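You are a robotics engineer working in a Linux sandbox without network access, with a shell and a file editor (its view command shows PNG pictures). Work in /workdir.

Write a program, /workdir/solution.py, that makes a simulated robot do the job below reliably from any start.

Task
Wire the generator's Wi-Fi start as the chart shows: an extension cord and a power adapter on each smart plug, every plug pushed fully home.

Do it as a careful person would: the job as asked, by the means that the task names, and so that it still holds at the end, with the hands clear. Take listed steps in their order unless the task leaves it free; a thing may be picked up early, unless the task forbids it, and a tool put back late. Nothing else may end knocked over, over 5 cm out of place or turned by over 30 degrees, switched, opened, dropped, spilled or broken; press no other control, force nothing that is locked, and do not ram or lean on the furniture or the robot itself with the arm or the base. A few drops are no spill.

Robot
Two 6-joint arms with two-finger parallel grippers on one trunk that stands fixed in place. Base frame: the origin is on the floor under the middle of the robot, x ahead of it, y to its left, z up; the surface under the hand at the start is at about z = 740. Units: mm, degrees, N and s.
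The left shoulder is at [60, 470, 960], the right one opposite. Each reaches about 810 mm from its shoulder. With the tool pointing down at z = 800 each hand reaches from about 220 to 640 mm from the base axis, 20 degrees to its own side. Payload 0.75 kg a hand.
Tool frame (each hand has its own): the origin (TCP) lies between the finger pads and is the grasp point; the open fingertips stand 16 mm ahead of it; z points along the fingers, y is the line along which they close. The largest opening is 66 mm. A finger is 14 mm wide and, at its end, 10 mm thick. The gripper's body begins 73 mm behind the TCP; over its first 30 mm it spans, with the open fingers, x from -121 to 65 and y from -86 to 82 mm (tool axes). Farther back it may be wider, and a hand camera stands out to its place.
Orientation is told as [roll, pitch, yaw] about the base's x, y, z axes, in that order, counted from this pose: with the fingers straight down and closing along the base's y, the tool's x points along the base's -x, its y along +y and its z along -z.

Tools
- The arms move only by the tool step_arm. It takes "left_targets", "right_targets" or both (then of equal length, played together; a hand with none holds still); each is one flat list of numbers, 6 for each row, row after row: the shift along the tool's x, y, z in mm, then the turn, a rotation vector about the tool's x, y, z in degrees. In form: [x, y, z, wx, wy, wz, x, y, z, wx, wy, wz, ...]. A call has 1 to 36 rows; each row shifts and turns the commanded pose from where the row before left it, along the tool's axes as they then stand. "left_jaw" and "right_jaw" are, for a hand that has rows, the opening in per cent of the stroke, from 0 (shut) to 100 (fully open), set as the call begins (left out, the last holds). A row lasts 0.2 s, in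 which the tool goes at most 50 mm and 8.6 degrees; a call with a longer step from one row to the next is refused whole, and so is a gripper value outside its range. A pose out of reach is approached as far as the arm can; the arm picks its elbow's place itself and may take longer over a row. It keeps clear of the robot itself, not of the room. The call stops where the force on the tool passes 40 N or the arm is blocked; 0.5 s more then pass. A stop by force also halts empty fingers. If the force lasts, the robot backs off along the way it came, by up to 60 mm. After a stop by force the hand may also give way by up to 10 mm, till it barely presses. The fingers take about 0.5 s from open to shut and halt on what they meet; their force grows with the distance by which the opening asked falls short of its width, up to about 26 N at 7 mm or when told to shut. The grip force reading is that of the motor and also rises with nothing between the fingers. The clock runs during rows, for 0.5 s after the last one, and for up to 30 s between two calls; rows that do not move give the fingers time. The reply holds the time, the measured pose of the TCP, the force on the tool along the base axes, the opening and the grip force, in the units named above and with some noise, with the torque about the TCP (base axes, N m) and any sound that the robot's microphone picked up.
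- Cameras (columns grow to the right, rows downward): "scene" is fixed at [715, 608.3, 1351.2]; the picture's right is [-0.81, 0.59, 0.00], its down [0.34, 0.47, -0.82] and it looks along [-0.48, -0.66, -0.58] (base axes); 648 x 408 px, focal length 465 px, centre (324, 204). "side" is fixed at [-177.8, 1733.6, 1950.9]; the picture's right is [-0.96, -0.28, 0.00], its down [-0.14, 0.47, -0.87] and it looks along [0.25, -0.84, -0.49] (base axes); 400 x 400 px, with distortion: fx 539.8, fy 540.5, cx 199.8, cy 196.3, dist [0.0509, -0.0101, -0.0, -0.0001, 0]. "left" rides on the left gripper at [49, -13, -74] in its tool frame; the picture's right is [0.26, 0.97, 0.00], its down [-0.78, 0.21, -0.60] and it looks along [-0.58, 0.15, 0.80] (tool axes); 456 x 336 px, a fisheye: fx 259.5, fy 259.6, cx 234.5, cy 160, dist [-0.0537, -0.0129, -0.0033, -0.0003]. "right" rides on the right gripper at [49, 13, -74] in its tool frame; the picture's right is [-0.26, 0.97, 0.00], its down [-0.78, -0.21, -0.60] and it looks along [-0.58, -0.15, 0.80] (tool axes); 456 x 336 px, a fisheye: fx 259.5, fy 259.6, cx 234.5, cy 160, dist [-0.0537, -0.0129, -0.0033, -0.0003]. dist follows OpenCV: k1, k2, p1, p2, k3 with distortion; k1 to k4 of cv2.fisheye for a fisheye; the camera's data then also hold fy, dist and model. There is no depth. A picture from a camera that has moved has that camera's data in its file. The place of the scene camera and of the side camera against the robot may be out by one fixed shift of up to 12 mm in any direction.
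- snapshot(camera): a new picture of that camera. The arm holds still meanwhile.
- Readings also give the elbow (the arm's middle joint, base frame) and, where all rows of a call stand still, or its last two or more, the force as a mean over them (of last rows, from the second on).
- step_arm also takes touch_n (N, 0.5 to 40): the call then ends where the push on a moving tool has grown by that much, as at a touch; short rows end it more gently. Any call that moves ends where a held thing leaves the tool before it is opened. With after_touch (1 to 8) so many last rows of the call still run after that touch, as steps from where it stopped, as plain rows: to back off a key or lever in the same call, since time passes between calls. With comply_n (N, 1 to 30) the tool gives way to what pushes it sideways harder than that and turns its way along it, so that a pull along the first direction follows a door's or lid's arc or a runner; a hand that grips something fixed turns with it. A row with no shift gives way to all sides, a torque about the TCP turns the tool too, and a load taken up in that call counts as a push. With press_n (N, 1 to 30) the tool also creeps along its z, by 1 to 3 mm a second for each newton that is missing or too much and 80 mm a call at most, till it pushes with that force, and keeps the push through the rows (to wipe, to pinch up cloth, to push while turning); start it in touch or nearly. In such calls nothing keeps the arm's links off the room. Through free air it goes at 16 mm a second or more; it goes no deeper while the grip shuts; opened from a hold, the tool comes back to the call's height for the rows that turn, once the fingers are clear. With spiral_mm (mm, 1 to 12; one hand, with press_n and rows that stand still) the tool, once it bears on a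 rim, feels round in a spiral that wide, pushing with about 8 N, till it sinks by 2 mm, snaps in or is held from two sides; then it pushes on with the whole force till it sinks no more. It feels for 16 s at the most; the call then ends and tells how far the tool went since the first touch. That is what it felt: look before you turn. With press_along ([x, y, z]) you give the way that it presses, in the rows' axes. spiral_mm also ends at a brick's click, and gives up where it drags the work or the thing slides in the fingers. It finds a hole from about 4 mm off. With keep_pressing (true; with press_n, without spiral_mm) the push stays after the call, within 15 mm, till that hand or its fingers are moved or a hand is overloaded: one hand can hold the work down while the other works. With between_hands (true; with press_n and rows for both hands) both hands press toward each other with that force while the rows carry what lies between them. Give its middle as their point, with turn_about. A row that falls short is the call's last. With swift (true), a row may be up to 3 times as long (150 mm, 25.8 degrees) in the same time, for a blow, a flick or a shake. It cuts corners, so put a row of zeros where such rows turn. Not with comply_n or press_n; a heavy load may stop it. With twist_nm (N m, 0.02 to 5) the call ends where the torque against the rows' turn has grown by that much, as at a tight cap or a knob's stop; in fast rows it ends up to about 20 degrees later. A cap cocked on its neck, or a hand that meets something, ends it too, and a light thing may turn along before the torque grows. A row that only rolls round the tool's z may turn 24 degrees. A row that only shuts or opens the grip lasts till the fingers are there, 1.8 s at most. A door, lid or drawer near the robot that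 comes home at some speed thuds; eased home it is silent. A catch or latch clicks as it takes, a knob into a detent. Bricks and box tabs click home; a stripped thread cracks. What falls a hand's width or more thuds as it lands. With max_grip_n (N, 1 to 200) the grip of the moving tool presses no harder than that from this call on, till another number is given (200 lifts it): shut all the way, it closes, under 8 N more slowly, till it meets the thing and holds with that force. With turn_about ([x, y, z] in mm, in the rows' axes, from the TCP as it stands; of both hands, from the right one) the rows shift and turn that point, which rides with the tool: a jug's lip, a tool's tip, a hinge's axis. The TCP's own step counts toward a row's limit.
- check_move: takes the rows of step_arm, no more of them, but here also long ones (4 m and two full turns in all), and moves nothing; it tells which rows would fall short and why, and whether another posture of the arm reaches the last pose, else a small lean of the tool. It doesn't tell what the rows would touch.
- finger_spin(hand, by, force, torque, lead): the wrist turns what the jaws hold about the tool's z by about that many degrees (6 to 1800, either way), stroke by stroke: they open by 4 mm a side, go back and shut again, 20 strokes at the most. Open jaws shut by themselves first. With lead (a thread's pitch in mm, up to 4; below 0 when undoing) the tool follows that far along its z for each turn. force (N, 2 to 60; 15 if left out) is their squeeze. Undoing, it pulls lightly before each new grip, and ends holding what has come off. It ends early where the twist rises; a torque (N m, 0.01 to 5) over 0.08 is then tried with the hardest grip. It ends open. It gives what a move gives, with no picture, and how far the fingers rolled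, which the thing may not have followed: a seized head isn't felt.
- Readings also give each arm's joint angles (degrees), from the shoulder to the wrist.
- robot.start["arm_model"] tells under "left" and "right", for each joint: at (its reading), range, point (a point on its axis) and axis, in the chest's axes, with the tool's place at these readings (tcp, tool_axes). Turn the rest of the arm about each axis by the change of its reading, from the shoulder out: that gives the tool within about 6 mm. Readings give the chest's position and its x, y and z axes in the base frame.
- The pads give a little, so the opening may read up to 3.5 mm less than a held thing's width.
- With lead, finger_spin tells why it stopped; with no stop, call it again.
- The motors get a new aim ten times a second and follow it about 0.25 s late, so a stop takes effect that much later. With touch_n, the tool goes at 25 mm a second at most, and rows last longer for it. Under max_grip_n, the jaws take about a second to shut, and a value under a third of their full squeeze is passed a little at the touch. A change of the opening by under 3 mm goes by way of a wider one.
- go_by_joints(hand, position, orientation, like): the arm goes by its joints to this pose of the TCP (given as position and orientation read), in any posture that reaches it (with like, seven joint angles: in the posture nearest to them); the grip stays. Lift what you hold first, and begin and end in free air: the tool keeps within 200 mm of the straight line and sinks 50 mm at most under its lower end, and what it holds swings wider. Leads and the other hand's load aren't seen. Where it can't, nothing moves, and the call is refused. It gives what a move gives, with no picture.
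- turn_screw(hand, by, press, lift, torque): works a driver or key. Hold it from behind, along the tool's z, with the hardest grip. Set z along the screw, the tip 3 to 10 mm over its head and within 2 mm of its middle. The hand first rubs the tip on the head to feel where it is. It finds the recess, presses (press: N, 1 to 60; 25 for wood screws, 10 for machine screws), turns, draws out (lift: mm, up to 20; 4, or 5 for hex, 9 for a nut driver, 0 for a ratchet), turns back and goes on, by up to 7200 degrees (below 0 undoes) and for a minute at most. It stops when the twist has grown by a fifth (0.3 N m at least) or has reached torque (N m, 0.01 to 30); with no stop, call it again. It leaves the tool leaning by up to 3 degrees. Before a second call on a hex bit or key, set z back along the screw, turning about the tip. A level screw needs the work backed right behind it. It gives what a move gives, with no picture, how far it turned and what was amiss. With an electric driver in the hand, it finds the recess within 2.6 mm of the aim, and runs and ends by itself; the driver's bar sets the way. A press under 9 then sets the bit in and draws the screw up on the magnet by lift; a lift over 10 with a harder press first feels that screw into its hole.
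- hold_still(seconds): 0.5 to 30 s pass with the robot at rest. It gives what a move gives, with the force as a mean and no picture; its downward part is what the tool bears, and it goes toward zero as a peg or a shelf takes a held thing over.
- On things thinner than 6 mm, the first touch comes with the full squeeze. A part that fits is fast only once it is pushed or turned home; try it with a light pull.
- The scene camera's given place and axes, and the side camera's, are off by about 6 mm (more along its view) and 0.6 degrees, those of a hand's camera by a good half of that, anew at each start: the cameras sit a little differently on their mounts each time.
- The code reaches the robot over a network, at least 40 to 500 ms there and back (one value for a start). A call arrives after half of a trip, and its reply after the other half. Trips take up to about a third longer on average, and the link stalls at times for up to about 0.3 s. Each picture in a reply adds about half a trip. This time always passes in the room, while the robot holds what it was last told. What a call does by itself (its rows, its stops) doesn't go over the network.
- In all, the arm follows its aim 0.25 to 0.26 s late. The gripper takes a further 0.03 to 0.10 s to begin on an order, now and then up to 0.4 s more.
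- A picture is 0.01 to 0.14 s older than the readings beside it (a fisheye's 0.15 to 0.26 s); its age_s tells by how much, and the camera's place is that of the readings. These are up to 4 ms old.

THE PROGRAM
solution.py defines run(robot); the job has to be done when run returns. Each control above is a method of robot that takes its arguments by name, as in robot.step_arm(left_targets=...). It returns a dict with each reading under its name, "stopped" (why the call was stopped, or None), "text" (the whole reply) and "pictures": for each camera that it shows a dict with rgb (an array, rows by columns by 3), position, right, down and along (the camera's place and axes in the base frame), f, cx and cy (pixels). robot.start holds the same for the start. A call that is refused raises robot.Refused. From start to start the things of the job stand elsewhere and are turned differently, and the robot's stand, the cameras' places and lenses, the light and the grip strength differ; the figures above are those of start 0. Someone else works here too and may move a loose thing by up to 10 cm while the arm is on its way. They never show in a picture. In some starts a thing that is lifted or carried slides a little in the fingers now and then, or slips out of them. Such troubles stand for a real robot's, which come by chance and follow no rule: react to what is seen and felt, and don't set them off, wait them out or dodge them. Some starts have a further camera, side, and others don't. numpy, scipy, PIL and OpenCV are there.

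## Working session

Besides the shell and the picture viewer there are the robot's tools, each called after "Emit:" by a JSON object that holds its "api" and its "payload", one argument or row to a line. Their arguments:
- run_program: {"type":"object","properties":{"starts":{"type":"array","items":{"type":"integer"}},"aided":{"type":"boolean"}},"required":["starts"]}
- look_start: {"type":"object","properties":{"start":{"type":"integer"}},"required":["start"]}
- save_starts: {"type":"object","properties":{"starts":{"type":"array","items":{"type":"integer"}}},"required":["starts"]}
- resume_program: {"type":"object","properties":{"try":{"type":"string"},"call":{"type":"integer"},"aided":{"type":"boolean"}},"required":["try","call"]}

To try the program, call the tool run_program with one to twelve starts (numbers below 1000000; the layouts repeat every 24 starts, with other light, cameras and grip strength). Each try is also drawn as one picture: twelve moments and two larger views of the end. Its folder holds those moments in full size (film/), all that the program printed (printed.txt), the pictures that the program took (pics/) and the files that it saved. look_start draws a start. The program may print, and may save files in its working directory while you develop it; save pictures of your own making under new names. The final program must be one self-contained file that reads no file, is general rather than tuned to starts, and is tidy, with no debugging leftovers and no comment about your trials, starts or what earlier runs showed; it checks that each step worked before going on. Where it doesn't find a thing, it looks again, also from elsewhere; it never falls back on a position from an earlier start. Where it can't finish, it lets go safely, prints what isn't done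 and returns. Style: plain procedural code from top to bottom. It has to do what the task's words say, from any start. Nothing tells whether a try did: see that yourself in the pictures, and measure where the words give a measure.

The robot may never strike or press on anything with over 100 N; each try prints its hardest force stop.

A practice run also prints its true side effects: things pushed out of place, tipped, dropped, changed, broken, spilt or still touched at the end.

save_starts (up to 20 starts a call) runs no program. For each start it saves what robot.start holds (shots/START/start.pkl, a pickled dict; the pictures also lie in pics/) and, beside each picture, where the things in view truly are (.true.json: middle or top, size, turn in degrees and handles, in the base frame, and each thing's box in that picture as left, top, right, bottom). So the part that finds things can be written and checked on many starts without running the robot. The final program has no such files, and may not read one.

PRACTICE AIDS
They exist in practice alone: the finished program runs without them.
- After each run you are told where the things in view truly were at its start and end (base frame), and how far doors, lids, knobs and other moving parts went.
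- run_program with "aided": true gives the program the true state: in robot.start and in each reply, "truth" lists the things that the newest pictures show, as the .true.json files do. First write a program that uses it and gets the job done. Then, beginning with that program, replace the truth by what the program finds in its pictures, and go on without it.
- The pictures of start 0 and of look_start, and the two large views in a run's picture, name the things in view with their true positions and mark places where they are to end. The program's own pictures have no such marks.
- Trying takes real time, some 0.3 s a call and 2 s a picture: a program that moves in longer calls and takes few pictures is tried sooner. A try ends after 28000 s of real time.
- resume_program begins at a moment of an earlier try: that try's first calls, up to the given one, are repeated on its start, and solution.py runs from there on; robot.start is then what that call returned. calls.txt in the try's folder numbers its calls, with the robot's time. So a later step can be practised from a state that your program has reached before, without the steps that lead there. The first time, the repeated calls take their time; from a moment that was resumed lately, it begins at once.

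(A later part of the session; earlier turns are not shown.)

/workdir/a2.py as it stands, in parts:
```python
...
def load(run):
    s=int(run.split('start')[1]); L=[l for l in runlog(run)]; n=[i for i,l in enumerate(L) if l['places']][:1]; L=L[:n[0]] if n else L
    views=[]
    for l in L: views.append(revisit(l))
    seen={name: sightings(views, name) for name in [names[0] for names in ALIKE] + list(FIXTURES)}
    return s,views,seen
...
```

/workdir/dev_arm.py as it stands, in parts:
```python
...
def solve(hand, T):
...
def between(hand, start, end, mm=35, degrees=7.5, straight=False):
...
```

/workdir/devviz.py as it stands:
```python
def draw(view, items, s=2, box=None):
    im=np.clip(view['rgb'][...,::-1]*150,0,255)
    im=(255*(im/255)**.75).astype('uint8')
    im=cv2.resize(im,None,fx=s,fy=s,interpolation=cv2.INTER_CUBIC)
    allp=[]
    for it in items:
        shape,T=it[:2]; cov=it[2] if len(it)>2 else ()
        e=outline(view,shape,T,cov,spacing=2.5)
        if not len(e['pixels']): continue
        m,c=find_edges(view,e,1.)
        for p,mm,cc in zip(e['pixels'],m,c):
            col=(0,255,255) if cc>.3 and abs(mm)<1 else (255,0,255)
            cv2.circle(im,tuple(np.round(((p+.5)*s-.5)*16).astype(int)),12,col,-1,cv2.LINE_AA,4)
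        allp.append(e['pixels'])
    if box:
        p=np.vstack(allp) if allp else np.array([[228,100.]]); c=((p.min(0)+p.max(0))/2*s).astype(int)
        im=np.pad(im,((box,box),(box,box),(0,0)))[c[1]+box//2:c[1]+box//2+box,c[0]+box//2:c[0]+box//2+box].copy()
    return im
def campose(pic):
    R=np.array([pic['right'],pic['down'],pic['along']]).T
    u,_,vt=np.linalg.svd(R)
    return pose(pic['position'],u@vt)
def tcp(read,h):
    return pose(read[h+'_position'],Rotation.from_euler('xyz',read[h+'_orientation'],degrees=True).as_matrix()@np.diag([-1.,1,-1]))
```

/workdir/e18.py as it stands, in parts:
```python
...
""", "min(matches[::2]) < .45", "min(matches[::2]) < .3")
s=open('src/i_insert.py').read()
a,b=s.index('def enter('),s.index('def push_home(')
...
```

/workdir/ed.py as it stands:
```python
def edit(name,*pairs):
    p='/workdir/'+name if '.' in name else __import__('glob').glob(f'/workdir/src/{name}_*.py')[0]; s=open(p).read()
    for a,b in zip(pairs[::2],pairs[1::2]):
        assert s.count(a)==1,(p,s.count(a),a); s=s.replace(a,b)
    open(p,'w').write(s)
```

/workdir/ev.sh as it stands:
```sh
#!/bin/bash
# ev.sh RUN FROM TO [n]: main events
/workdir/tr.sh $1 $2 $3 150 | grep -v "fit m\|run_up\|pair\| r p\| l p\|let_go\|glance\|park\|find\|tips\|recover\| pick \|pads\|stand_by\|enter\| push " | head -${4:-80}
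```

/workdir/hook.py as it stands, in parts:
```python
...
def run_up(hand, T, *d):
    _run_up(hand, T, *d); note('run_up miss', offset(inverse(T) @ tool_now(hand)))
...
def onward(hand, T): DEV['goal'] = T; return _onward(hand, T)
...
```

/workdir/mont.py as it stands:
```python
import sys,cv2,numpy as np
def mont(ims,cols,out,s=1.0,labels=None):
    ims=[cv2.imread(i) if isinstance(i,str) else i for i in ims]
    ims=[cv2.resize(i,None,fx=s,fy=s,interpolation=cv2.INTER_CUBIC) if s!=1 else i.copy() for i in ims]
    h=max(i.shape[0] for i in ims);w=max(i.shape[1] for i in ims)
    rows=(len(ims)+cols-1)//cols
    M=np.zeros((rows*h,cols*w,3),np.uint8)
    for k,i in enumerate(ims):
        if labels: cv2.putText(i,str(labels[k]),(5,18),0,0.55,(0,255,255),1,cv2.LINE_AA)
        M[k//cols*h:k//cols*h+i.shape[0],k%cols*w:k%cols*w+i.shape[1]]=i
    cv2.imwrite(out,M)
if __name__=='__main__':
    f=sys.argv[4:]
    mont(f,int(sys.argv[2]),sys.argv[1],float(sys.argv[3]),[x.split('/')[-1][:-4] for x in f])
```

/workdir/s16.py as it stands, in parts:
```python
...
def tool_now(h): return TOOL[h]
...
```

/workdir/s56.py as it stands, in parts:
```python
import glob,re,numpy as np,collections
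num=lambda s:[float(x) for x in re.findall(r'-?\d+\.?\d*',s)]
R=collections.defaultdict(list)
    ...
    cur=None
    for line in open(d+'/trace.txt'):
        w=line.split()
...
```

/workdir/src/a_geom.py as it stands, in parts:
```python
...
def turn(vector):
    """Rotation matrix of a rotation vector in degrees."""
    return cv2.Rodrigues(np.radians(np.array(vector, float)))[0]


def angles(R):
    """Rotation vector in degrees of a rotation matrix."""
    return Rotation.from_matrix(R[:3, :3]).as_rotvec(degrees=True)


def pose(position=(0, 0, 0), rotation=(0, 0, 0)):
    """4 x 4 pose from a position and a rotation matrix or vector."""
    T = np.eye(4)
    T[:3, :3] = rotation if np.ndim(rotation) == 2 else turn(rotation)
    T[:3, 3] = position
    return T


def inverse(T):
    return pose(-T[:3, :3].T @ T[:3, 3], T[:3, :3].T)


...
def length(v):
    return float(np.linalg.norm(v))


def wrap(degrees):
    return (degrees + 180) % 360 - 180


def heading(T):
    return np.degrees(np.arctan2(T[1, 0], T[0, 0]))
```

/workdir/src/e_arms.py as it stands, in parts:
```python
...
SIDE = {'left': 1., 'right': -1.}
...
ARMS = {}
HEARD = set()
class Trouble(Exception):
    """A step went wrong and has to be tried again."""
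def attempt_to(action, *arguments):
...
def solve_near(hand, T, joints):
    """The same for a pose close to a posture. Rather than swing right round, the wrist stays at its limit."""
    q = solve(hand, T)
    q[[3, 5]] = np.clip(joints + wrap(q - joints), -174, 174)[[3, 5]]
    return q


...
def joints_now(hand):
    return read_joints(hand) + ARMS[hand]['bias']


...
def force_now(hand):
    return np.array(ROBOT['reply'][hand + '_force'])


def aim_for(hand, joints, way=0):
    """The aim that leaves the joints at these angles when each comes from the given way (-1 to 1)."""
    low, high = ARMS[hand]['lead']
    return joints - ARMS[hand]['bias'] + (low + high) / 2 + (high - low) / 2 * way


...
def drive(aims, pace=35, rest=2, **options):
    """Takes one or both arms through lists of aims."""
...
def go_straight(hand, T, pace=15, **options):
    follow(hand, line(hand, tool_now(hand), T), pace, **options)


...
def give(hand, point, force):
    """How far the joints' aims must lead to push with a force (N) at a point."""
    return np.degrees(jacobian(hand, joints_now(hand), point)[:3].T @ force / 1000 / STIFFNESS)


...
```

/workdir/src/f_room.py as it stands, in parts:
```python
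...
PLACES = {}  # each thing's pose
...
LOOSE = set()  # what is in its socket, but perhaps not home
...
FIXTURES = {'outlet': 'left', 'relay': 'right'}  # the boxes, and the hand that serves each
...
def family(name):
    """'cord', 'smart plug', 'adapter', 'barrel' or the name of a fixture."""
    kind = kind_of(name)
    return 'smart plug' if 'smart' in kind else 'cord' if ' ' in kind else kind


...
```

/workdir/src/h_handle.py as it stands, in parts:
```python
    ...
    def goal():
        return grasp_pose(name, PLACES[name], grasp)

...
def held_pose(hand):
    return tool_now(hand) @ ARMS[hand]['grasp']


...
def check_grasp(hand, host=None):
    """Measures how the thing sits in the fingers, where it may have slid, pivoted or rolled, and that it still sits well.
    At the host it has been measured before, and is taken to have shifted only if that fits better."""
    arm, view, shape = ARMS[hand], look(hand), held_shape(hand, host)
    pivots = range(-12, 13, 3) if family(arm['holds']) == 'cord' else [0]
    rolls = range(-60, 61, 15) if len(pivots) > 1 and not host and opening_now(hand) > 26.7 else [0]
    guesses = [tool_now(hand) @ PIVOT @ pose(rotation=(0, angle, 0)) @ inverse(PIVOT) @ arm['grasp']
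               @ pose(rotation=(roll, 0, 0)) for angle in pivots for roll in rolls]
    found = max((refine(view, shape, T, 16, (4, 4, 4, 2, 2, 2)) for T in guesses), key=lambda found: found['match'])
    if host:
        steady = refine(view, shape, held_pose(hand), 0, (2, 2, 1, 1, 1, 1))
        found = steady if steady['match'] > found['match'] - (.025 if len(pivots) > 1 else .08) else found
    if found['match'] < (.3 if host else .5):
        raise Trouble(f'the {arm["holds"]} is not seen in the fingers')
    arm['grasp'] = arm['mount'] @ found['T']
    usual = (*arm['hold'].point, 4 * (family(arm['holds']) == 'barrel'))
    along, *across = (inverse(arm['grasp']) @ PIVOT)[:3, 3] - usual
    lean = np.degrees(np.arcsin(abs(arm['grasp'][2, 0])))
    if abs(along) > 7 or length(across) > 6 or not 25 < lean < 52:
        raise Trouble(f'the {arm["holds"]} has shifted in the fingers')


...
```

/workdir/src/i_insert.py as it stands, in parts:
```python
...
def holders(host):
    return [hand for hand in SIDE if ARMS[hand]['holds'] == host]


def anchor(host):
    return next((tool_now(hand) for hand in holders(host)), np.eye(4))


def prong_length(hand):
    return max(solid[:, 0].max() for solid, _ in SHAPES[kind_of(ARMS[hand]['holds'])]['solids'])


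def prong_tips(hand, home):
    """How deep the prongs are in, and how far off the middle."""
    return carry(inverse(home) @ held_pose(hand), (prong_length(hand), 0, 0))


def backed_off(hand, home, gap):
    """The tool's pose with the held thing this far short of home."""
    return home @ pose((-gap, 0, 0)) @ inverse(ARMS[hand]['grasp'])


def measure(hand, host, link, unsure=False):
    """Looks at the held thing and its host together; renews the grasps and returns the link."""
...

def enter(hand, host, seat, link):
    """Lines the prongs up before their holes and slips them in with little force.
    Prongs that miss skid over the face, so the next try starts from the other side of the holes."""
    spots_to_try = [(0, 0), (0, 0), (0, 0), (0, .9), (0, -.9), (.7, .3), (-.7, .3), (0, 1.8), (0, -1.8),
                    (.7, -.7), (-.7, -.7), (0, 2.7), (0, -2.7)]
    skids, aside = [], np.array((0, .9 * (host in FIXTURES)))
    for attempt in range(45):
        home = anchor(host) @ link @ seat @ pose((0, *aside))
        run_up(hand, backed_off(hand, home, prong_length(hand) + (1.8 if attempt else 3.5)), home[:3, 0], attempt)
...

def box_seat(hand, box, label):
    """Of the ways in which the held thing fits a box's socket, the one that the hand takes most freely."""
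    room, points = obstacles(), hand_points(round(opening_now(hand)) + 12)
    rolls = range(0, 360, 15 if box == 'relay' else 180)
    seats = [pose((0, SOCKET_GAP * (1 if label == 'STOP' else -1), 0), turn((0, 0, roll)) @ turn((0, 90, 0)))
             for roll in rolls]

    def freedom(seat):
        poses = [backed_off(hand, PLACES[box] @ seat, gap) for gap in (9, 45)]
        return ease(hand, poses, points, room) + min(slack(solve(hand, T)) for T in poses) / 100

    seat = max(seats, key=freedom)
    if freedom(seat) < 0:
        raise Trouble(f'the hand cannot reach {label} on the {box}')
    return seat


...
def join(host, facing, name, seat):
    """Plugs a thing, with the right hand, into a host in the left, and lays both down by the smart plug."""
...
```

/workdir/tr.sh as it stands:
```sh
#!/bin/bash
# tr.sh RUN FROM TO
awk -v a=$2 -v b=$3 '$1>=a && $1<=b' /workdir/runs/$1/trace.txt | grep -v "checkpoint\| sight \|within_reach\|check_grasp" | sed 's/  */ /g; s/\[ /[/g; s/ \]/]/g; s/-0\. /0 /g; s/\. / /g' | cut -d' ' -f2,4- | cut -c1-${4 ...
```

```bash
cd /workdir && cat > e25.py <<'E'
from ed import edit
s=open('src/i_insert.py').read()
a=s.index('def enter('); b=s.index('def box_seat(')
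s=s[:a]+'''def bearing(hand, joints, change, home, force):
    """The aim at which the joints, turning on by a change, push along the prongs with a force."""
    return aim_for(hand, joints, np.clip(change / .03, -1, 1)) + give(hand, home[:3, 3], force * home[:3, 0])


def line_up(hand, host, seat, link):
    """Brings the prongs just before their holes; over a box a little beyond, since they skid back as they touch."""
    aside = np.array((0, 1.1 * (host in FIXTURES)))
    for attempt in range(8):
        home = anchor(host) @ link @ seat @ pose((0, *aside))
        run_up(hand, backed_off(hand, home, prong_length(hand) + (1.8 if attempt else 3.5)), home[:3, 0], attempt)
        link = measure(hand, host, link)
        home = anchor(host) @ link @ seat
        if length(prong_tips(hand, home)[1:] - aside) < 1 and length(angles(inverse(home) @ held_pose(hand))) < 3:
            break
    return link


def slide(hand, home, spot):
    """Slides the prongs over the face under a light push, past a spot and back to it, and there pushes harder."""
    toward = spot - prong_tips(hand, home)[1:]
    shifts = [(1, *(toward + 2.7 * toward / length(toward))), (1, *toward), (2, *toward)]
    path = [joints_now(hand)]
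    for shift in shifts:
        path.append(solve_near(hand, pose(home[:3, :3] @ shift) @ tool_now(hand), path[-1]))
    drive({hand: [bearing(hand, q, q - before, home, force)
                  for before, q, force in zip(path, path[1:], (4, 4, 10)) for _ in range(2)]}, pace=3)


def enter(hand, host, seat, link):
    """Slips the prongs into their holes with little force, feeling to and fro if they miss.
    Returns the link if they are in."""
    link = line_up(hand, host, seat, link)
    home = anchor(host) @ link @ seat
    aims = onward(hand, pose(home[:3, 0] * (2 - prong_tips(hand, home)[0])) @ tool_now(hand))
    drive({hand: aims + [aims[-1] + give(hand, home[:3, 3], 5 * home[:3, 0])]}, pace=1.5)
    for spot in ((0, .6), (.3, .8), (.3, 3.5), (.3, -2), (1.3, 3), (-1, -1.5), (-1.3, 2), (1.3, -1), None):
        link = measure(hand, host, link)
        home = anchor(host) @ link @ seat
        if prong_tips(hand, home)[0] > 2.3:
            return link
        if spot:
            slide(hand, home, spot)
    return None


def push(hand, host, seat, link, most):
    """Pushes along the prongs, harder step by step, until they snap home."""
    braced = {holder: joints_now(holder) for holder in holders(host)}
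    for force in (6, *range(12, most + 1, 3)):
        home = anchor(host) @ link @ seat
        gap = prong_length(hand) - prong_tips(hand, home)[0]
        if 'snap' in HEARD or gap < -4 or max(length(force_now(either)) for either in SIDE) > 33:
            break
        q, beyond = (solve(hand, backed_off(hand, home, gap - way)) for way in (1, 2))
        aims = {holder: [bearing(holder, joints, 0, home, -force)] for holder, joints in braced.items()}
        drive({**aims, hand: [bearing(hand, q, beyond - q, home, force)]}, pace=2.5)


def push_home(hand, host, seat, link):
    """Pushes until the held thing is heard or seen to be home, easing off and lining it up anew in between.
    Tells whether it is in at all."""
    name = ARMS[hand]['holds']
    LOOSE.add(name)
    gaps = []
    for most in (30, 42, 48, 48):
        attempt_to(push, hand, host, seat, link, most)
        attempt_to(relax, [hand] + holders(host))
        if 'snap' not in HEARD:
            with suppress(Trouble):
                link = measure(hand, host, link)
                gaps.append(prong_length(hand) - prong_tips(hand, anchor(host) @ link @ seat)[0])
        if 'snap' in HEARD or len(gaps) > 2 and max(gaps[-2:]) < 1.3:
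            LOOSE.discard(name)
            break
        if gaps and gaps[-1] > prong_length(hand) - 3:
            return False
    return True


def insert(hand, host, seat):
    """From just before its host, puts the held thing in. If it does not go in, draws it back and begins anew."""
    for _ in range(3):
        for holder in [hand] + holders(host):
            check_grasp(holder, host)
        link = next((ARMS[holder]['grasp'] for holder in holders(host)), PLACES[host])
        go_straight(hand, backed_off(hand, anchor(host) @ link @ seat, prong_length(hand) + 9))
        HEARD.discard('snap')
        with suppress(Trouble):
            link = enter(hand, host, seat, measure(hand, host, link, True))
            if link is not None and push_home(hand, host, seat, link):
                return
        go_straight(hand, pose(-22 * held_pose(hand)[:3, 0]) @ tool_now(hand), pace=6)
    raise Trouble(f'the {ARMS[hand]["holds"]} does not enter the {host}')


'''+s[b:]
open('src/i_insert.py','w').write(s)
edit('h','''    if abs(along) > 7 or length(across) > 6 or not 25 < lean < 52:''','''    if abs(along) > 7 or length(across) > 6 or not (22 < lean < 62 if host in FIXTURES else 25 < lean < 52):''')
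E
python3 e25.py; cat src/d_detect.py; ./ev.sh 038_start116 700 1000 60
```

```text
# ---------------------------------------------------------------- finding shapes on the bench

BENCH = 740.
CELL = 3.
GRID = np.stack(np.meshgrid(np.arange(150, 801, CELL), np.arange(-600, 541, CELL), indexing='ij'), -1)


def materials(view):
    """For each material, where the picture shows it."""
    if 'materials' not in view:
        r, g, b = cv2.split(np.log(cv2.GaussianBlur(view['rgb'], (0, 0), .6) + .05))
        warm, sunny, light = r - g, g - b, (r + g + b) / 3
        greenish = (sunny - warm > .22) & (warm < -.08) & (sunny > .02)
        plain = (abs(warm) < .16) & (abs(sunny) < .2) & (warm + sunny > -.24)
        view['materials'] = {
            'orange': (warm > .1) & (sunny > .25), 'red': (warm > .22) & (sunny < .25),
            'green': greenish & (g > -.1), 'white': plain & (light > .15),
            'moss': (sunny - warm > .13) & (warm < -.07) & (sunny > .02) & (g < .35),
            'black': (light < -.75) & ~greenish | plain & (light < .25),
            'card': (abs(warm - .03) < .1) & (abs(sunny - .12) < .17) & (light > -.15),
            'bench': (warm + sunny < -.24) & (sunny < -.05) & (light > -.75)}
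    return view['materials']


def plan_view(view, material, height):
    """A map of the plane at this height: 1 where it shows the material, -1 where not, 0 where it is out of sight."""
    if height not in view['maps']:
        seen = carry(inverse(view['camera']), np.dstack([GRID, np.full(GRID.shape[:2], BENCH + height)]))
        pixels = project(view, seen)
        view['maps'][height] = pixels, (sample(view['masked'], pixels) == 0) & (seen[..., 2] > 30)
    pixels, shown = view['maps'][height]
    return np.int8(shown) * (2 * np.int8(sample(np.uint8(materials(view)[material]), pixels)) - 1)


def tally(view, shape, yaws):
    """How well the shape's spots agree with the picture, from -1 to 1, for each yaw and cell of the grid."""
    pad = int(max(length(point) for point, _, _ in shape['spots']) / CELL) + 2
    planes = {key: np.pad(plan_view(view, key[0], key[1] + shape['rest']), pad)
              for key in {(material, point[2]) for point, material, _ in shape['spots']}}
    scores = np.zeros((len(yaws), *GRID.shape[:2]), np.int8)
    for score, yaw in zip(scores, yaws):
        R = turn((0, 0, yaw))
        for point, material, sign in shape['spots']:
            i, j = np.round((R @ point)[:2] / CELL).astype(int) + pad
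            score += sign * planes[material, point[2]][i:i + score.shape[0], j:j + score.shape[1]]
    return scores / np.float32(len(shape['spots']))


def candidates(view, shape, count):
    """Poses in which the shape may lie, by its colours."""
    yaws = np.arange(0, 360, 10)
    scores = tally(view, shape, yaws)
    for _ in range(count):
        k, i, j = np.unravel_index(np.argmax(scores), scores.shape)
        if scores[k, i, j] < .4:
            return
        yield pose((*GRID[i, j], BENCH + shape['rest']), (0, 0, yaws[k]))
        scores[np.arange(k - 4, k + 5) % len(yaws), max(i - 7, 0):i + 8, max(j - 7, 0):j + 8] = 0


def colour_share(view, shape, T, sign=1):
    """The share of the shape's visible spots of this sign that agree with the picture."""
    chosen = [spot for spot in shape['spots'] if spot[2] == sign and spot[1] != 'bench']
    pixels = project(view, carry(T, np.reshape([point for point, _, _ in chosen], (-1, 3))))
    cols, rows = np.clip(np.round(pixels).astype(int), 0, np.subtract(view['masked'].shape[::-1], 1)).T
    agree = [materials(view)[material][row, col] == (sign > 0)
             for (_, material, _), row, col in zip(chosen, rows, cols) if not view['masked'][row, col]]
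    return np.mean(agree) if agree else float(sign < 0)


def refine(view, shape, guess, radius, spread, turns=((0, 0, 0),), covering=()):
    """The best fit of a shape near a guess in the base frame, searched within a radius in pixels."""
    start = inverse(view['camera']) @ guess
    covering = view['covering'] + list(covering)
    poses = [start @ pose(rotation=vector) for vector in turns]
    if radius:
        poses = search(view, shape, poses, radius, covering, keep=2)
    fits = [fit(view, shape, T, spread, covering) for T in poses]
    best = max(fits, key=lambda found: found['match'], default={'T': start, 'match': 0., 'share': 0.})
    return {**best, 'view': view}


def seen_pose(found):
    return found['view']['camera'] @ found['T']


def grounded(shape, found):
    """A sighting's pose, slid along the line of sight toward the bench by as much as its distance may be wrong."""
    T = seen_pose(found)
    sight = middle(shape, T) - found['view']['camera'][:3, 3]
    height = middle(shape, T)[2] - BENCH - shape['rest']
    return pose(sight * np.clip(height / max(-sight[2], 1), -.04, .025)) @ T


def middle(shape, T):
    return carry(T, shape['solids'][0][0].mean(0) * (1, 1, 0))


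def prong_match(found):
    """From -1 to 1: whether a pair of prongs shows in front of a cord's end."""
    covering = found['view']['covering'] + covers(SHAPES['green socket'], found['T'])
    match, share = edge_equations(found['view'], {'solids': BLADES, 'marks': []}, found['T'], covering, 1.)[2:]
    return np.clip((match - .3) * 4, -1, 1) * share


def mated(found):
    """Whether a cord's end has a smart plug on it."""
    T = seen_pose(found)
    front = inverse(found['view']['camera']) @ pose(T[:3, 3], (0, 0, heading(T) + 180))
    return any(colour_share(found['view'], SHAPES[colour + ' smart plug'], front) > .7 for colour in ('green', 'red'))


def detect(view, shape, round_shape, expected):
    """Fits of the shape where it is expected or its colours suggest it. A round shape may lie on its side or askew."""
    turns = [(roll, 0, yaw) for yaw in (-8, 0, 8) for roll in ((0, 90) if round_shape else (0,))]
    spread = (12, 12, 12, 10, 6, 12) if round_shape else (12, 12, 12, 3, 3, 12)
    about_face = pose(middle(shape, np.eye(4)) * (2, 2, 0), (0, 0, 180))
    results = []
    for guess in [*expected, *candidates(view, shape, 5)]:
        found = refine(view, shape, guess, 8, spread, turns)
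        if found['match'] > .45 and not round_shape:
            found = max(found, refine(view, shape, seen_pose(found) @ about_face, 0, spread), key=lambda f: f['match'])
        if found['match'] > .5 and found['share'] > .55 and colour_share(view, shape, found['T']) > .55:
            sight = seen_pose(found)[:3, 3] - view['camera'][:3, 3]
            steep = min(1, -sight[2] / length(sight) + .2)
            apart = min(1, colour_share(view, shape, found['T'], -1) + .25)
            results.append({**found, 'quality': found['match'] * found['share'] ** .5 * steep * apart})
    return results
700 before shutting: miss (base) [-0.4 -0.9 -0.3] F [0 -1.8 2.6]
702 opening 60.9
702 put_down left [477 164 756.]/78
709 rearrange left green plug 0
709 fetch green plug  0 left
709 make_way green plug 0
709 fetch green plug  8 left
709 hand_over left green plug
709 fetch green plug  8
709 make_way green plug 8
709 fetch red smart plug  8
711 take left red smart plug G((-18.5, 5.1) f180 s0 t0) False
718 before shutting: miss (base) [2.5 -1.7 4.2] F [-3.4 0.9 1.8]
720 opening 63.8
720 put_down left [460 101 756.]/62
728 rearrange left green plug 0
728 fetch green plug  0 left
728 make_way green plug 0
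728 fetch green plug  8 left
728 take left green plug G((-14, 0) f0 s-12 t12) False
739 before shutting: miss (base) [-1.8 0.4 0.9] F [-3.6 3.4 4.1]
741 opening 27.9
741 put_down left [324 245 750.]/-163
745 TEXT ['stopped in row 5 (left hand): the held thing left the tool; the commanded pose is now the measured one']
745 TROUBLE stopped in row 5 (left hand): the held thing left the tool; the commanded pose is now the measured one
749 plug_into_box green plug outlet START
749 uncover left green plug
755 rearrange left green plug 0
755 fetch green plug  0 left
755 take left green plug G((-40, 0) f0 s0 t12) False
762 before shutting: miss (base) [-0.2 -1.2 0.7] F [-1.3 0.8 2.8]
764 opening 21.9
764 put_down left [286 268 750.]/-168
771 take left green plug G((-14, 0) f0 s4 t32) True
778 before shutting: miss (base) [5.7 -1.5 1.6] F [0.8 -0.4 1.6]
780 opening 25.7
782 insert left outlet [0 -31 0.]/180
783 TROUBLE the green plug has shifted in the fingers
785 lay_down left
785 put_down left [501 178 750.]/-95
791 plug_into_box green plug outlet START
791 uncover left green plug
865 TROUBLE the green plug is nowhere to be seen
870 rearrange left green plug 0
870 make_way green plug 0
870 fetch green plug  0 left
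870 fetch green plug  8 left
870 hand_over left green plug
870 fetch green plug  8
870 fetch green plug  0 left True
870 take left green plug G((-145, 0) f180 s0 t-12) False
878 TROUBLE the green plug is not where it was
883 end: real 2596 s, cpu 184 s, mem 254
```

```bash
cd /workdir && ./ev.sh 038_start116 345 700 95 | grep -v "fetch\|before shutting\|make_way\|hand_over"
```

```text
347 insert right orange socket [0 0 0.]/180
365 TEXT ['heard: snap']
369 lay_down right
369 put_down right [454 91 756.]/67
373 plug_into_box orange plug outlet STOP
374 uncover left orange plug
376 rearrange left orange plug 0
376 take left orange plug G((-14, 0) f0 s0 t12) False
385 opening 25.6
385 put_down left [460 255 750.]/-117
392 take left orange plug G((-14, 0) f0 s4 t35) True
396 TROUBLE the orange plug is not where it was
400 plug_into_box orange plug outlet STOP
400 uncover left orange plug
402 take left orange plug G((-14, 0) f0 s4 t35) True
404 TROUBLE the orange plug is not where it was
408 plug_into_box orange plug outlet STOP
408 uncover left orange plug
410 take left orange plug G((-14, 0) f0 s4 t35) True
412 TROUBLE the orange plug is not where it was
416 plug_into_box orange plug outlet STOP
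416 uncover left orange plug
418 take left orange plug G((-14, 0) f0 s4 t43) True
422 TROUBLE the orange plug is not where it was
426 plug_into_box orange plug outlet STOP
426 uncover left orange plug
428 take left orange plug G((-14, 0) f0 s4 t35) True
430 TROUBLE the orange plug is not where it was
434 plug_into_box orange plug outlet STOP
434 uncover left orange plug
436 take left orange plug G((-14, 0) f0 s4 t35) True
438 TROUBLE the orange plug is not where it was
442 plug_into_box orange plug outlet STOP
442 uncover left orange plug
444 rearrange left orange plug 0
444 take left orange plug G((-40, 0) f0 s0 t12) False
446 TROUBLE the orange plug is not where it was
450 plug_into_box orange plug outlet STOP
450 uncover left orange plug
452 rearrange left orange plug 0
454 take left red smart plug G((-18.5, 5.1) f0 s0 t0) False
463 opening 60.8
463 put_down left [501 167 756.]/70
470 take left orange plug G((-14, 0) f0 s0 t35) True
476 TROUBLE something is in the way at the orange plug
480 plug_into_box orange plug outlet STOP
480 uncover left orange plug
482 take left orange plug G((-14, 0) f0 s4 t43) True
491 opening 26.3
493 insert left outlet [0 31 0.]/180
519 TEXT ['heard: snap']
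522 plug_into_box green plug outlet START
522 uncover left green plug
528 take left green plug G((-14, 0) f0 s0 t39) True
537 opening 25.5
539 insert left outlet [0 -31 0.]/180
629 lay_down left
629 put_down left [446 281 750.]/-95
635 TEXT ['heard: thud']
635 plug_into_box green plug outlet START
635 uncover left green plug
643 rearrange left green plug 0
645 take left red smart plug G((-18.5, 5.1) f0 s0 t0) False
654 opening 61.2
654 put_down left [491 102 756.]/122
656 TEXT ['stopped in row 17 (left hand): the force on the tool passed its limit at 40 N (the readings are from after the stop); the commanded pose is
656 TROUBLE stopped in row 17 (left hand): the force on the tool passed its limit at 40 N (the readings are from after the stop); the commanded pose i
659 lay_down left
659 put_down left [519 128 756.]/136
665 plug_into_box green plug outlet START
665 uncover left green plug
671 rearrange left green plug 0
671 take left green plug G((-40, 0) f0 s0 t0) False
673 TROUBLE the green plug is not where it was
675 plug_into_box green plug outlet START
675 uncover left green plug
681 take left red smart plug G((-18.5, 5.1) f0 s0 t12) False
```

```bash
cd /workdir && ./ev.sh 038_start117 495 2000 95 | grep -v "fetch\|before shutting\|make_way\|hand_over"; echo; ./ev.sh 038_start119 158 2000 120 | grep -v "fetch\|before shutting\|make_way\|hand_over"
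```

```text
503 lay_down left
503 put_down left [470 243 750.]/111
508 plug_into_box orange plug outlet STOP
508 uncover left orange plug
532 rearrange left orange plug 0
532 take left orange plug G((-14, 0) f0 s0 t0) False
534 TROUBLE the orange plug is not where it was
536 plug_into_box orange plug outlet STOP
536 uncover left orange plug
586 TROUBLE the orange plug is nowhere to be seen
587 plug_into_box orange plug outlet STOP
587 uncover left orange plug
637 TROUBLE the orange plug is nowhere to be seen
638 plug_into_box orange plug outlet STOP
638 uncover left orange plug
688 TROUBLE the orange plug is nowhere to be seen
689 plug_into_box orange plug outlet STOP
689 uncover left orange plug
739 TROUBLE the orange plug is nowhere to be seen
740 plug_into_box orange plug outlet STOP
740 uncover left orange plug
790 TROUBLE the orange plug is nowhere to be seen
791 plug_into_box orange plug outlet STOP
791 uncover left orange plug
841 TROUBLE the orange plug is nowhere to be seen
842 plug_into_box orange plug outlet STOP
842 uncover left orange plug
892 TROUBLE the orange plug is nowhere to be seen
893 plug_into_box green plug outlet START
893 uncover left green plug
895 rearrange left green plug 0
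895 take left green plug G((-40, 0) f180 s0 t-43) False
902 opening 18.7
902 put_down left [393 106 750.]/-90
908 take left green plug G((-14, 0) f0 s0 t35) True
917 opening 25.3
919 insert left outlet [0 -31 0.]/180
950 TROUBLE the green plug is not seen at the outlet
952 lay_down left
952 put_down left [458 263 750.]/-165
958 plug_into_box green plug outlet START
958 uncover left green plug
960 take left green plug G((-14, 0) f0 s0 t35) True
968 TROUBLE something is in the way at the green plug
972 plug_into_box green plug outlet START
972 uncover left green plug
974 take left green plug G((-14, 0) f0 s4 t29) True
980 TROUBLE something is in the way at the green plug
984 plug_into_box orange plug outlet STOP
984 uncover left orange plug
986 rearrange left orange plug 0
986 take left orange plug G((-40, 0) f0 s-12 t-12) False
988 TROUBLE the orange plug is not where it was
992 plug_into_box orange plug outlet STOP
992 uncover left orange plug
994 rearrange left orange plug 0
994 take left orange plug G((-40, 0) f180 s0 t0) False
1938 m0.62 sh1.00 d [-2 -0.5 2.8 0.4 -0.6 0.]
1940 shutting: miss (base) [-0.4 -0.8 0.7] F [0.8 -1.9 2.1]
1944 18.9
1944 left [331 330 750.]/46
1954 left
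1958 left orange plug
1958 left orange plug [328.5 308.7 760.9] 0 200
1960 left orange plug 0
1960 orange plug 0
1960 orange plug  8 left
1960 orange plug 8
1960 orange plug  0 left
1960 left orange plug
1960 orange plug  0 left True
1960 left orange plug 0
1960 orange plug  8 left
1960 right
1960 left orange plug G((-14, 0) f0 s0 t0) False
1982 m0.45 sh1.00 d [-6.1 1.5 4.7 1.7 0.4 0.2]
1986 miss [-3.4 2.8 -1.5 -0.1 -0.1 -1.2]
1986 m0.39 sh1.00 d [0.5 -0.9 3.8 6.2 0.8 -0.5]
1986 the orange plug is not where it was
1986
1987 right
1987 left
1991 left
2001 orange plug outlet STOP
2001 right
2001 left orange plug
2001 left orange plug

162 lay_down right
162 put_down right [419 -253 746.]/-139
164 TEXT ['stopped in row 5 (right hand): the force on the tool passed its limit at 41 N (the readings are from after the stop); the commanded pose is
164 TROUBLE stopped in row 5 (right hand): the force on the tool passed its limit at 41 N (the readings are from after the stop); the commanded pose i
165 lay_down right
165 put_down right [407 -239 746.]/-139
171 plug_into_box STOP barrel relay STOP
173 take right STOP barrel G((-12, 0) f0 s0 t32) True
182 opening 14.7
184 insert right relay [0 31 0.]/165
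187 TROUBLE the STOP barrel is not seen at the relay
189 lay_down right
189 put_down right [446 -255 746.]/-108
195 plug_into_box STOP barrel relay STOP
197 rearrange right STOP barrel 0
199 take right STOP adapter G((-18, 20) f270 s0 t-24) False
208 opening 36.1
208 put_down right [409 -299 755.]/-112
215 rearrange right STOP barrel 0
215 take right STOP barrel G((-12, 0) f0 s0 t0) False
224 opening 11.7
224 put_down right [389 -199 746.]/-140
230 take right STOP barrel G((-12, 0) f0 s0 t35) True
237 opening 12.1
239 insert right relay [0 31 0.]/165
251 TEXT ['heard: snap']
254 join green smart plug 180 START adapter [-37 0 0.]/0
257 rearrange left green smart plug 180
260 take right green smart plug G((-18.5, 5.1) f0 s0 t0) False
271 opening 61.2
271 put_down right [382 -17 756.]/142
281 take right START adapter G((-18, 0) f0 s0 t35) True
290 opening 55.3
294 take left green smart plug G((-18.5, 5.1) f180 s0 t35) True
308 opening 61.4
309 meeting green smart plug [-37 0 0.]/0
309 meet [394 -44 793.]/-66 [432 -119 795.]/114
313 insert right green smart plug [-37 0 0.]/0
332 TEXT ['heard: snap']
336 lay_down left
336 put_down left [417 17 756.]/99
340 join green socket 0 green smart plug [0 0 0.]/180
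342 rearrange left green socket 0
342 take left green socket G((-14, 0) f180 s0 t12) False
349 opening 26.3
349 put_down left [403 159 750.]/-79
355 rearrange left green socket 0
357 take left green plug G((-6, -3) f0 s0 t-24) False
364 opening 25.7
364 put_down left [329 158 750.]/-88
371 rearrange left green socket 0
371 take left green socket G((-6, 3) f180 s0 t24) False
380 opening 25.5
380 put_down left [395 208 750.]/-66
386 rearrange left green socket 0
386 take left green socket G((-14, 0) f0 s0 t0) False
393 opening 26.0
393 put_down left [416 249 750.]/-61
402 take right green smart plug G((-18.5, 5.1) f0 s0 t32) True
411 opening 61.3
415 take left green socket G((-14, 0) f0 s0 t32) True
424 opening 26.0
425 meeting green socket [0 0 0.]/180
425 meet [379 149 797.]/-90 [374 65 795.]/89
428 insert right green socket [0 0 0.]/180
446 TEXT ['heard: snap']
452 lay_down right
452 put_down right [399 21 756.]/89
456 join red smart plug 180 STOP adapter [-37 0 0.]/0
459 rearrange left red smart plug 180
462 take right red smart plug G((-18.5, 5.1) f180 s0 t-43) False
471 opening 61.2
471 put_down right [347 -105 756.]/100
531 TROUBLE the STOP adapter is nowhere to be seen
532 join red smart plug 180 STOP adapter [-37 0 0.]/0
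585 TROUBLE the STOP adapter is nowhere to be seen
586 join red smart plug 180 STOP adapter [-37 0 0.]/0
639 TROUBLE the STOP adapter is nowhere to be seen
640 join orange socket 0 red smart plug [0 0 0.]/180
642 rearrange left orange socket 0
642 take left orange socket G((-14, 0) f0 s0 t0) False
651 opening 25.6
651 put_down left [315 137 750.]/-118
660 take right red smart plug G((-18.5, 5.1) f0 s0 t35) True
667 opening 61.1
671 take left orange socket G((-14, 0) f0 s0 t35) True
678 opening 25.8
679 meeting orange socket [0 0 0.]/180
679 meet [320 130 799.]/-102 [299 53 797.]/78
682 insert right orange socket [0 0 0.]/180
732 lay_down right
732 put_down right [294 141 756.]/91
```

```bash
cd /workdir && cat show.py; ./tr.sh 038_start116 374 404 | cut -c1-120; python3 show.py 038_start116 '[376,378,392,394,396,402]' 1
```

```text
import sys,pickle,glob,cv2,numpy as np
from mont import mont
# show.py RUN calls|tags [scale] [cols] [crop x0 y0 x1 y1]
d=glob.glob('/workdir/runs/'+sys.argv[1])[0]; L=pickle.load(open(d+'/log.pkl','rb'))['log']
sel=eval(sys.argv[2]); s=float(sys.argv[3]) if len(sys.argv)>3 else 1.
box=eval(sys.argv[4]) if len(sys.argv)>4 else (0,0,456,336); dots=len(sys.argv)<6
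ims=[];lab=[]
F={h:sorted(glob.glob(f'{d}/pics/*_{h}.png'),key=lambda f:int(f.split('/')[-1].split('_')[0]))[L[0]['tag']!='begin' and glob.glob(f'{d}/pics/000_{h}.png')!=[]:] for h in ('left','right')}
for l in L:
    f=[F[l['hand']].pop(0)] if F[l['hand']] else []
    if l['call'] in sel or l['tag'] in sel:
        if not f: continue
        im=(255*(cv2.imread(f[0])/255)**.8).astype('uint8'); im=cv2.resize(im,None,fx=s,fy=s,interpolation=cv2.INTER_CUBIC)
        for P,good in l['dots']*dots:
            for p,g in zip(P,good): cv2.circle(im,tuple(np.round(((p+.5)*s-.5)*16).astype(int)),10 if s<2 else 14,(0,255,255) if g else (255,0,255),-1,cv2.LINE_AA,4)
        x0,y0,x1,y1=[int(v*s) for v in box]; ims.append(im[y0:y1,x0:x1].copy()); lab.append(f"{l['call']} {l['hand'][0]} {l['tag']}")
mont(ims,min(len(ims),int(1850/ims[0].shape[1])),'/workdir/v/a.png',1,lab)
374 uncover left orange plug
374 pick left orange plug
374 find left orange plug
374 glance left orange plug [528.2 108.7 750.5] 0 200
376 rearrange left orange plug 0
376 fetch orange plug  0 left
376 park right
376 take left orange plug G((-14, 0) f0 s0 t12) False
378 fit m0.97 sh1.00 d [-0.3 0.7 1.9 -0.4 -2.6 0.7]
379 run_up miss [-2.1 1.5 3.5 -0.6 -0.3 -0.4]
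380 fit m0.92 sh1.00 d [0.8 0.3 1.9 -1.4 -0.5 -0.2]
381 run_up miss [0.5 -0.5 -1.5 0.6 0.1 -0.1]
382 fit m0.93 sh1.00 d [0.4 0.1 1.9 -0.2 -1 0.2]
383 before shutting: miss (base) [-1.2 -0.2 -0.2] F [-8.2 4.5 4.1]
385 opening 25.6
385 put_down left [460 255 750.]/-117
388 let_go left
390 find left orange plug
390 glance left orange plug [467.1 264 756.2] 0 200
392 take left orange plug G((-14, 0) f0 s4 t35) True
394 fit m0.58 sh1.00 d [-0.8 1.2 3.4 8.4 2.5 0.7]
395 run_up miss [1.9 -1.1 -1.1 0.1 0.4 0.3]
396 fit m0.50 sh1.00 d [-0.1 0.3 2.8 1.9 0.1 -1.]
396 TROUBLE the orange plug is not where it was
396 recover
397 park right
397 let_go left
399 park left
400 plug_into_box orange plug outlet STOP
400 park right
400 uncover left orange plug
400 pick left orange plug
400 find left orange plug
400 glance left orange plug [472.7 265 756.4] 0 200
402 take left orange plug G((-14, 0) f0 s4 t35) True
404 fit m0.52 sh1.00 d [-1.5 2.7 4.8 5.4 3.5 1.]
404 TROUBLE the orange plug is not where it was
404 recover
```

View /workdir/v/a.png

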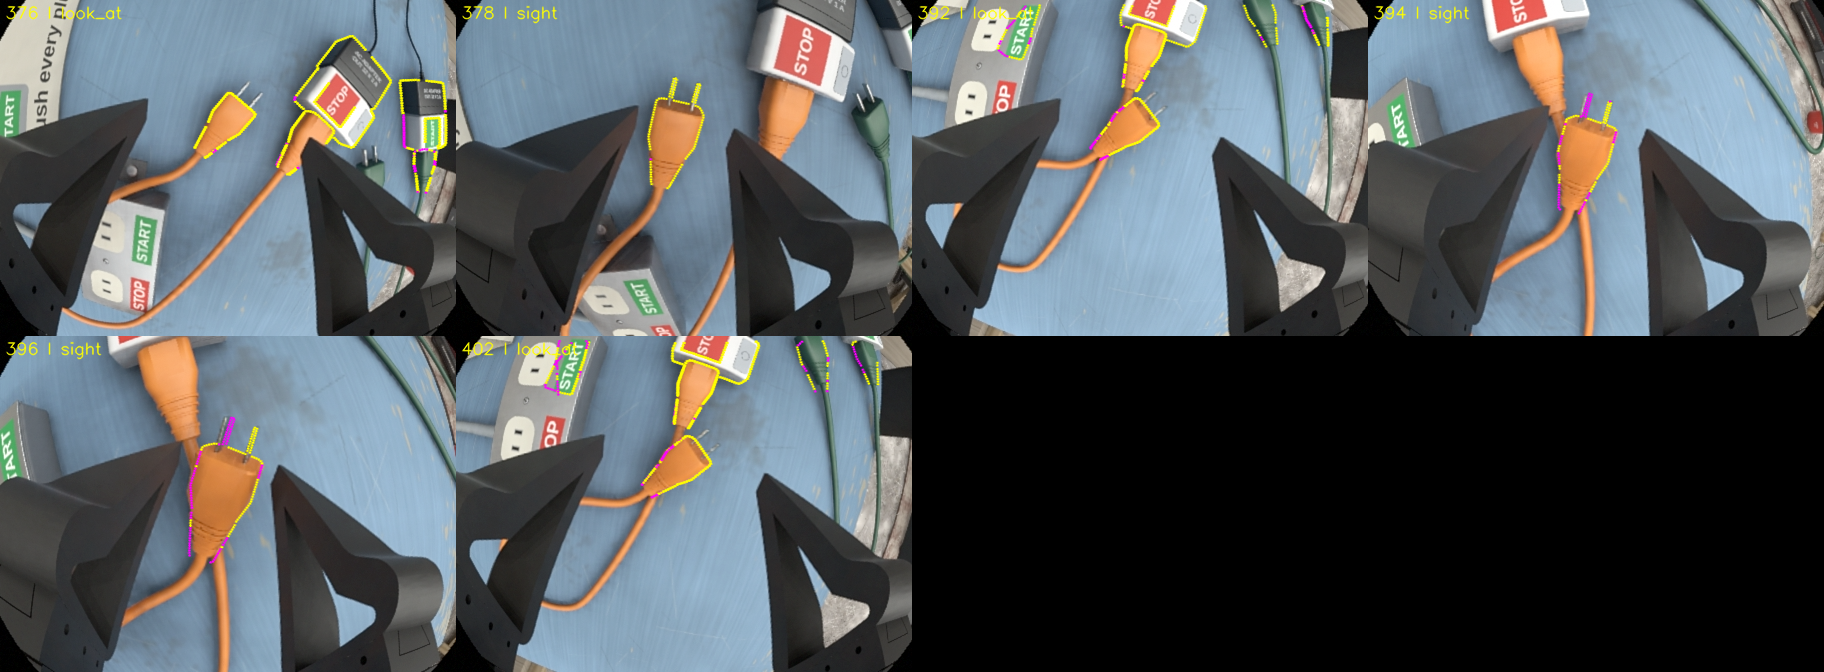

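```bash
cd /workdir && cat > s60.py <<'E'
exec(open('off.py').read())
import re
for d in sorted(glob.glob('runs/03[5678]_start*')):
    try: L=pickle.load(open(d+'/log.pkl','rb'))['log']
    except Exception: continue
    lines=open(d+'/trace.txt').read().split('\n'); cur=None
    for i,line in enumerate(lines):
        w=line.split()
        if len(w)<3: continue
        if w[2]=='take': cur=(int(w[0]),' '.join(line.split('G(')[0].split()[4:]),line.rstrip().endswith('False'),line.split('G(')[1].split(') ')[0])
        if w[2]=='put_down' and cur and cur[2] and family(cur[1])=='cord' and int(w[0])<700:
            call,name=cur[:2]; goal=np.array([float(x) for x in re.findall(r'-?\d+\.?\d*',line.split('put_down')[1])])
            before=[l for l in L if l['call']<=int(w[0])][-1]['places']
            other=name.replace('plug','X').replace('socket','plug').replace('X','socket')
            after=[l for l in L if l['call']>int(w[0])+1]
            if len(after)<2: continue
            P=after[1]['places']; T=before[name]; R=turn((0,0,-heading(T)))
            mv=R@(goal[:3]-T[:3,3]); got=R@(P[name][:3,3]-goal[:3]); om=P[other][:3,3]-before[other][:3,3]
            nxt=next((x.split('TROUBLE')[1][:40] for x in lines[i:] if 'TROUBLE' in x and int(x.split()[0])<int(w[0])+22),'')
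            print(d[5:],call,name,cur[3],'move',mv[:2].round(),'turn %.0f'%wrap(goal[3]-heading(T)),'sprang',got.round(),'%.0f'%wrap(heading(P[name])-goal[3]),'other',(R@om)[:2].round(),'joined' if other in after[1]['seats'] else '',nxt)
            cur=None
E
python3 s60.py > v/s60.txt; wc -l v/s60.txt; python3 - <<'E'
import re
L=open('/workdir/v/s60.txt').read().split('\n')[:-1]
k=lambda l: float(re.findall(r'move \[\s*(-?\d+)',l)[0])
for l in sorted(L,key=k): print(re.sub(r'\s+',' ',l).replace('. ',' ').replace('.]',']').replace('_start','/'))
E
```

```text
70 v/s60.txt
037/63 539 orange plug (-14, 0 move [-248 68] turn -43 sprang [1 2 1] -1 other [0 0] joined 
036/48 355 orange socket (-14, 0 move [-214 27] turn -0 sprang [-1 0 1] 8 other [-228 26] 
036/48 160 green socket (-75, 0 move [-184 1] turn -16 sprang [ -4 -17 0] -16 other [-146 -24] 
037/63 367 orange socket (-75, 0 move [-123 35] turn 1 sprang [ 3 -18 3] -10 other [-112 20] 
038/116 376 orange plug (-14, 0 move [-117 -125] turn -1 sprang [-1 4 5] -12 other [-97 -22] joined the orange plug is not where it was
037/79 414 orange plug (-14, 0 move [ -84 -118] turn 2 sprang [ 4 51 0] 19 other [0 0] joined 
037/81 426 orange socket (-75, 0 move [-81 -32] turn -14 sprang [4 8 1] -2 other [0 0] 
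037/79 602 green plug (-40, 0 move [-77 30] turn -45 sprang [47 43 10] 62 other [0 0] joined 
037/79 588 green plug (-40, 0 move [-76 -3] turn -45 sprang [57 32 1] 50 other [0 0] joined 
038/111 399 orange plug (-6, 3 move [-75 38] turn -46 sprang [14 22 1] 50 other [-54 35] joined stopped in row 8 (left hand): the held 
037/63 322 orange plug (-75, 0 move [-74 38] turn -14 sprang [ 3 16 2] 19 other [-71 51] 
036/48 561 green plug (-40, 0 move [ -72 -111] turn 1 sprang [ 9 -21 0] -40 other [0 0] joined 
037/58 607 green plug (-75, 0 move [-72 -15] turn -0 sprang [ 5 14 12] 6 other [0 0] joined something is in the way at the green pl
037/79 429 orange plug (-75, 0 move [-71 -29] turn -29 sprang [17 65 1] 41 other [0 0] joined 
036/50 298 orange socket (-40, 0 move [-64 -63] turn -1 sprang [ 4 14 6] 11 other [-43 -44] 
038/112 160 green socket (-14, 0 move [-60 -18] turn -0 sprang [ 15 -12 0] -19 other [ 1 -1] 
038/111 382 orange plug (-40, 0 move [-59 -43] turn -31 sprang [-5 1 1] 6 other [-31 26] joined stopped in row 8 (left hand): the held 
037/64 435 green plug (-40, 0 move [ -58 -120] turn 1 sprang [ 3 4 10] 1 other [0 0] joined stopped in row 1 (left hand): the force
037/58 447 orange plug (-40, 0 move [-56 -12] turn 0 sprang [ 5 14 1] 18 other [0 0] joined 
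037/58 434 orange plug (-105, 0 move [-54 -38] turn -16 sprang [10 19 1] 12 other [-14 3] joined 
037/79 457 orange plug (-40, 0 move [-53 30] turn -30 sprang [32 17 1] 39 other [0 0] joined 
038/116 154 green socket (-40, 0 move [-52 -28] turn 0 sprang [ 7 -5 1] -9 other [-20 -4] 
037/79 444 orange plug (-40, 0 move [-50 55] turn -32 sprang [23 24 1] 34 other [0 0] joined 
037/58 640 green plug (-40, 0 move [-47 12] turn 45 sprang [ 17 -12 0] -26 other [0 0] joined 
037/79 470 orange plug (-40, 0 move [-47 38] turn -30 sprang [10 21 1] 40 other [0 0] joined the orange plug is out of reach
037/79 571 green plug (-40, 0 move [-45 10] turn -45 sprang [36 10 1] 32 other [0 0] joined 
038/117 357 orange plug (-14, 0 move [-44 -14] turn 44 sprang [ -1 -10 0] -16 other [-7 -6] joined 
037/79 617 green plug (-14, 0 move [-43 15] turn -46 sprang [33 -4 0] 49 other [0 0] joined 
037/79 647 green plug (-14, 0 move [-38 42] turn -30 sprang [25 7 0] 48 other [-47 43] joined the green plug is out of reach
037/83 463 orange plug (-75, 0 move [-36 -28] turn -30 sprang [21 36 0] 31 other [0 0] joined 
038/119 342 green socket (-14, 0 move [-35 129] turn -1 sprang [-1 -1 -0] 3 other [-46 13] 
037/64 477 green plug (13, 0 move [-34 122] turn 32 sprang [2 2 0] -1 other [2 2] joined 
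036/48 547 green plug (-40, 0 move [-31 -29] turn 14 sprang [ 14 -13 0] -22 other [-20 9] joined 
038/119 371 green socket (-6, 3 move [-28 34] turn -0 sprang [-0 2 1] 5 other [-28 19] 
038/119 386 green socket (-14, 0 move [-25 36] turn 1 sprang [6 1 1] 5 other [-20 18] 
038/98 334 orange plug (-40, 0 move [-21 18] turn -0 sprang [2 2 0] -0 other [9 1] 
037/79 483 orange plug (-14, 0 move [-14 31] turn -29 sprang [12 5 1] 37 other [0 0] joined the orange plug is out of reach
037/79 632 green plug (-14, 0 move [-14 53] turn -44 sprang [17 -3 1] 35 other [0 0] joined the green plug is out of reach
037/58 528 green plug (-75, 0 move [ -12 -116] turn 3 sprang [-12 -1 6] -32 other [0 0] joined something is in the way at the green pl
037/63 404 orange socket (-40, 0 move [ -12 -143] turn -4 sprang [-12 -13 3] -32 other [-5 6] 
036/50 199 orange plug (-14, 0 move [ -11 -115] turn -1 sprang [ 1 1 -0] 0 other [0 0] 
037/63 522 orange plug (-14, 0 move [-11 -66] turn -15 sprang [6 1 1] -9 other [0 0] joined 
036/50 311 orange socket (-40, 0 move [-8 60] turn -0 sprang [2 2 0] 4 other [-21 16] 
037/63 509 orange plug (-14, 0 move [ -5 -159] turn 15 sprang [-3 -4 0] -17 other [0 0] joined 
038/106 672 orange plug (-14, 0 move [ -5 -44] turn 0 sprang [ 4 -3 0] -10 other [-0 -0] joined 
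037/63 480 orange plug (-14, 0 move [-4 10] turn -45 sprang [2 9 1] 33 other [0 0] joined 
037/58 559 green plug (-40, 0 move [ -3 -72] turn -0 sprang [ 4 -2 8] -18 other [0 0] joined something is in the way at the green pl
037/61 373 orange plug (-14, 0 move [-3 26] turn 30 sprang [ 1 -7 1] -21 other [ 0 -1] joined 
036/52 386 green plug (-14, 0 move [-2 -6] turn -30 sprang [7 4 0] 17 other [0 3] joined 
038/98 318 orange socket (-14, 0 move [-2 9] turn 45 sprang [ 6 -1 0] -7 other [-8 -7] 
037/64 152 green socket (-75, 0 move [ -1 -43] turn -15 sprang [ 2 -0 0] 2 other [0 0] 
037/83 542 green plug (-75, 0 move [ 1 41] turn 0 sprang [0 2 1] 5 other [0 0] joined 
038/112 438 orange plug (-14, 0 move [ 2 -61] turn 15 sprang [ 5 -5 0] -21 other [ 19 -27] joined 
038/119 357 green plug (-6, -3 move [ 5 -16] turn 15 sprang [ 2 -5 0] -2 other [ -1 -29] 
037/64 458 green plug (-105, 0 move [ 7 -59] turn 0 sprang [3 2 0] 1 other [ 4 -47] joined 
037/61 458 green plug (-40, 0 move [11 38] turn 0 sprang [ 0 -0 0] 1 other [ 0 -1] joined 
037/79 343 orange socket (-14, 0 move [ 11 -28] turn 43 sprang [2 3 0] -9 other [ -2 -29] 
038/111 304 orange socket (-6, -3 move [ 11 -44] turn 1 sprang [-1 -5 1] -11 other [0 0] 
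037/63 338 orange socket (-75, 0 move [ 13 -42] turn -0 sprang [1 2 3] 1 other [ 20 -65] 
037/83 476 orange plug (-40, 0 move [ 13 -68] turn -30 sprang [3 2 1] 10 other [-5 -4] joined 
038/117 262 orange socket (-14, 0 move [ 18 -25] turn 45 sprang [18 -7 2] -40 other [24 6] 
038/119 642 orange socket (-14, 0 move [ 20 -125] turn -1 sprang [ 1 -5 0] -14 other [ -9 -13] 
038/103 433 green plug (-14, 0 move [21 21] turn -45 sprang [10 -1 0] 15 other [ 3 15] joined 
038/112 532 green plug (13, 0 move [ 26 -27] turn 15 sprang [2 3 1] -4 other [ 11 -22] joined 
038/103 312 orange socket (-14, 0 move [ 33 -83] turn 44 sprang [2 2 0] -5 other [0 0] 
037/63 305 orange socket (-105, 0 move [ 34 -24] turn 15 sprang [ -1 -19 0] -16 other [ 38 -47] 
037/79 500 orange plug (-14, 0 move [35 -2] turn -44 sprang [ 22 -32 0] 25 other [0 0] joined 
036/48 342 orange socket (-14, 0 move [ 37 -28] turn -31 sprang [-0 2 1] 5 other [60 -7] 
037/63 495 green plug (-14, 0 move [ 39 -15] turn 0 sprang [ 1 -4 -0] -10 other [0 0] joined 
036/48 368 orange socket (-14, 0 move [57 5] turn -15 sprang [ 3 -1 0] 1 other [0 0] 
```

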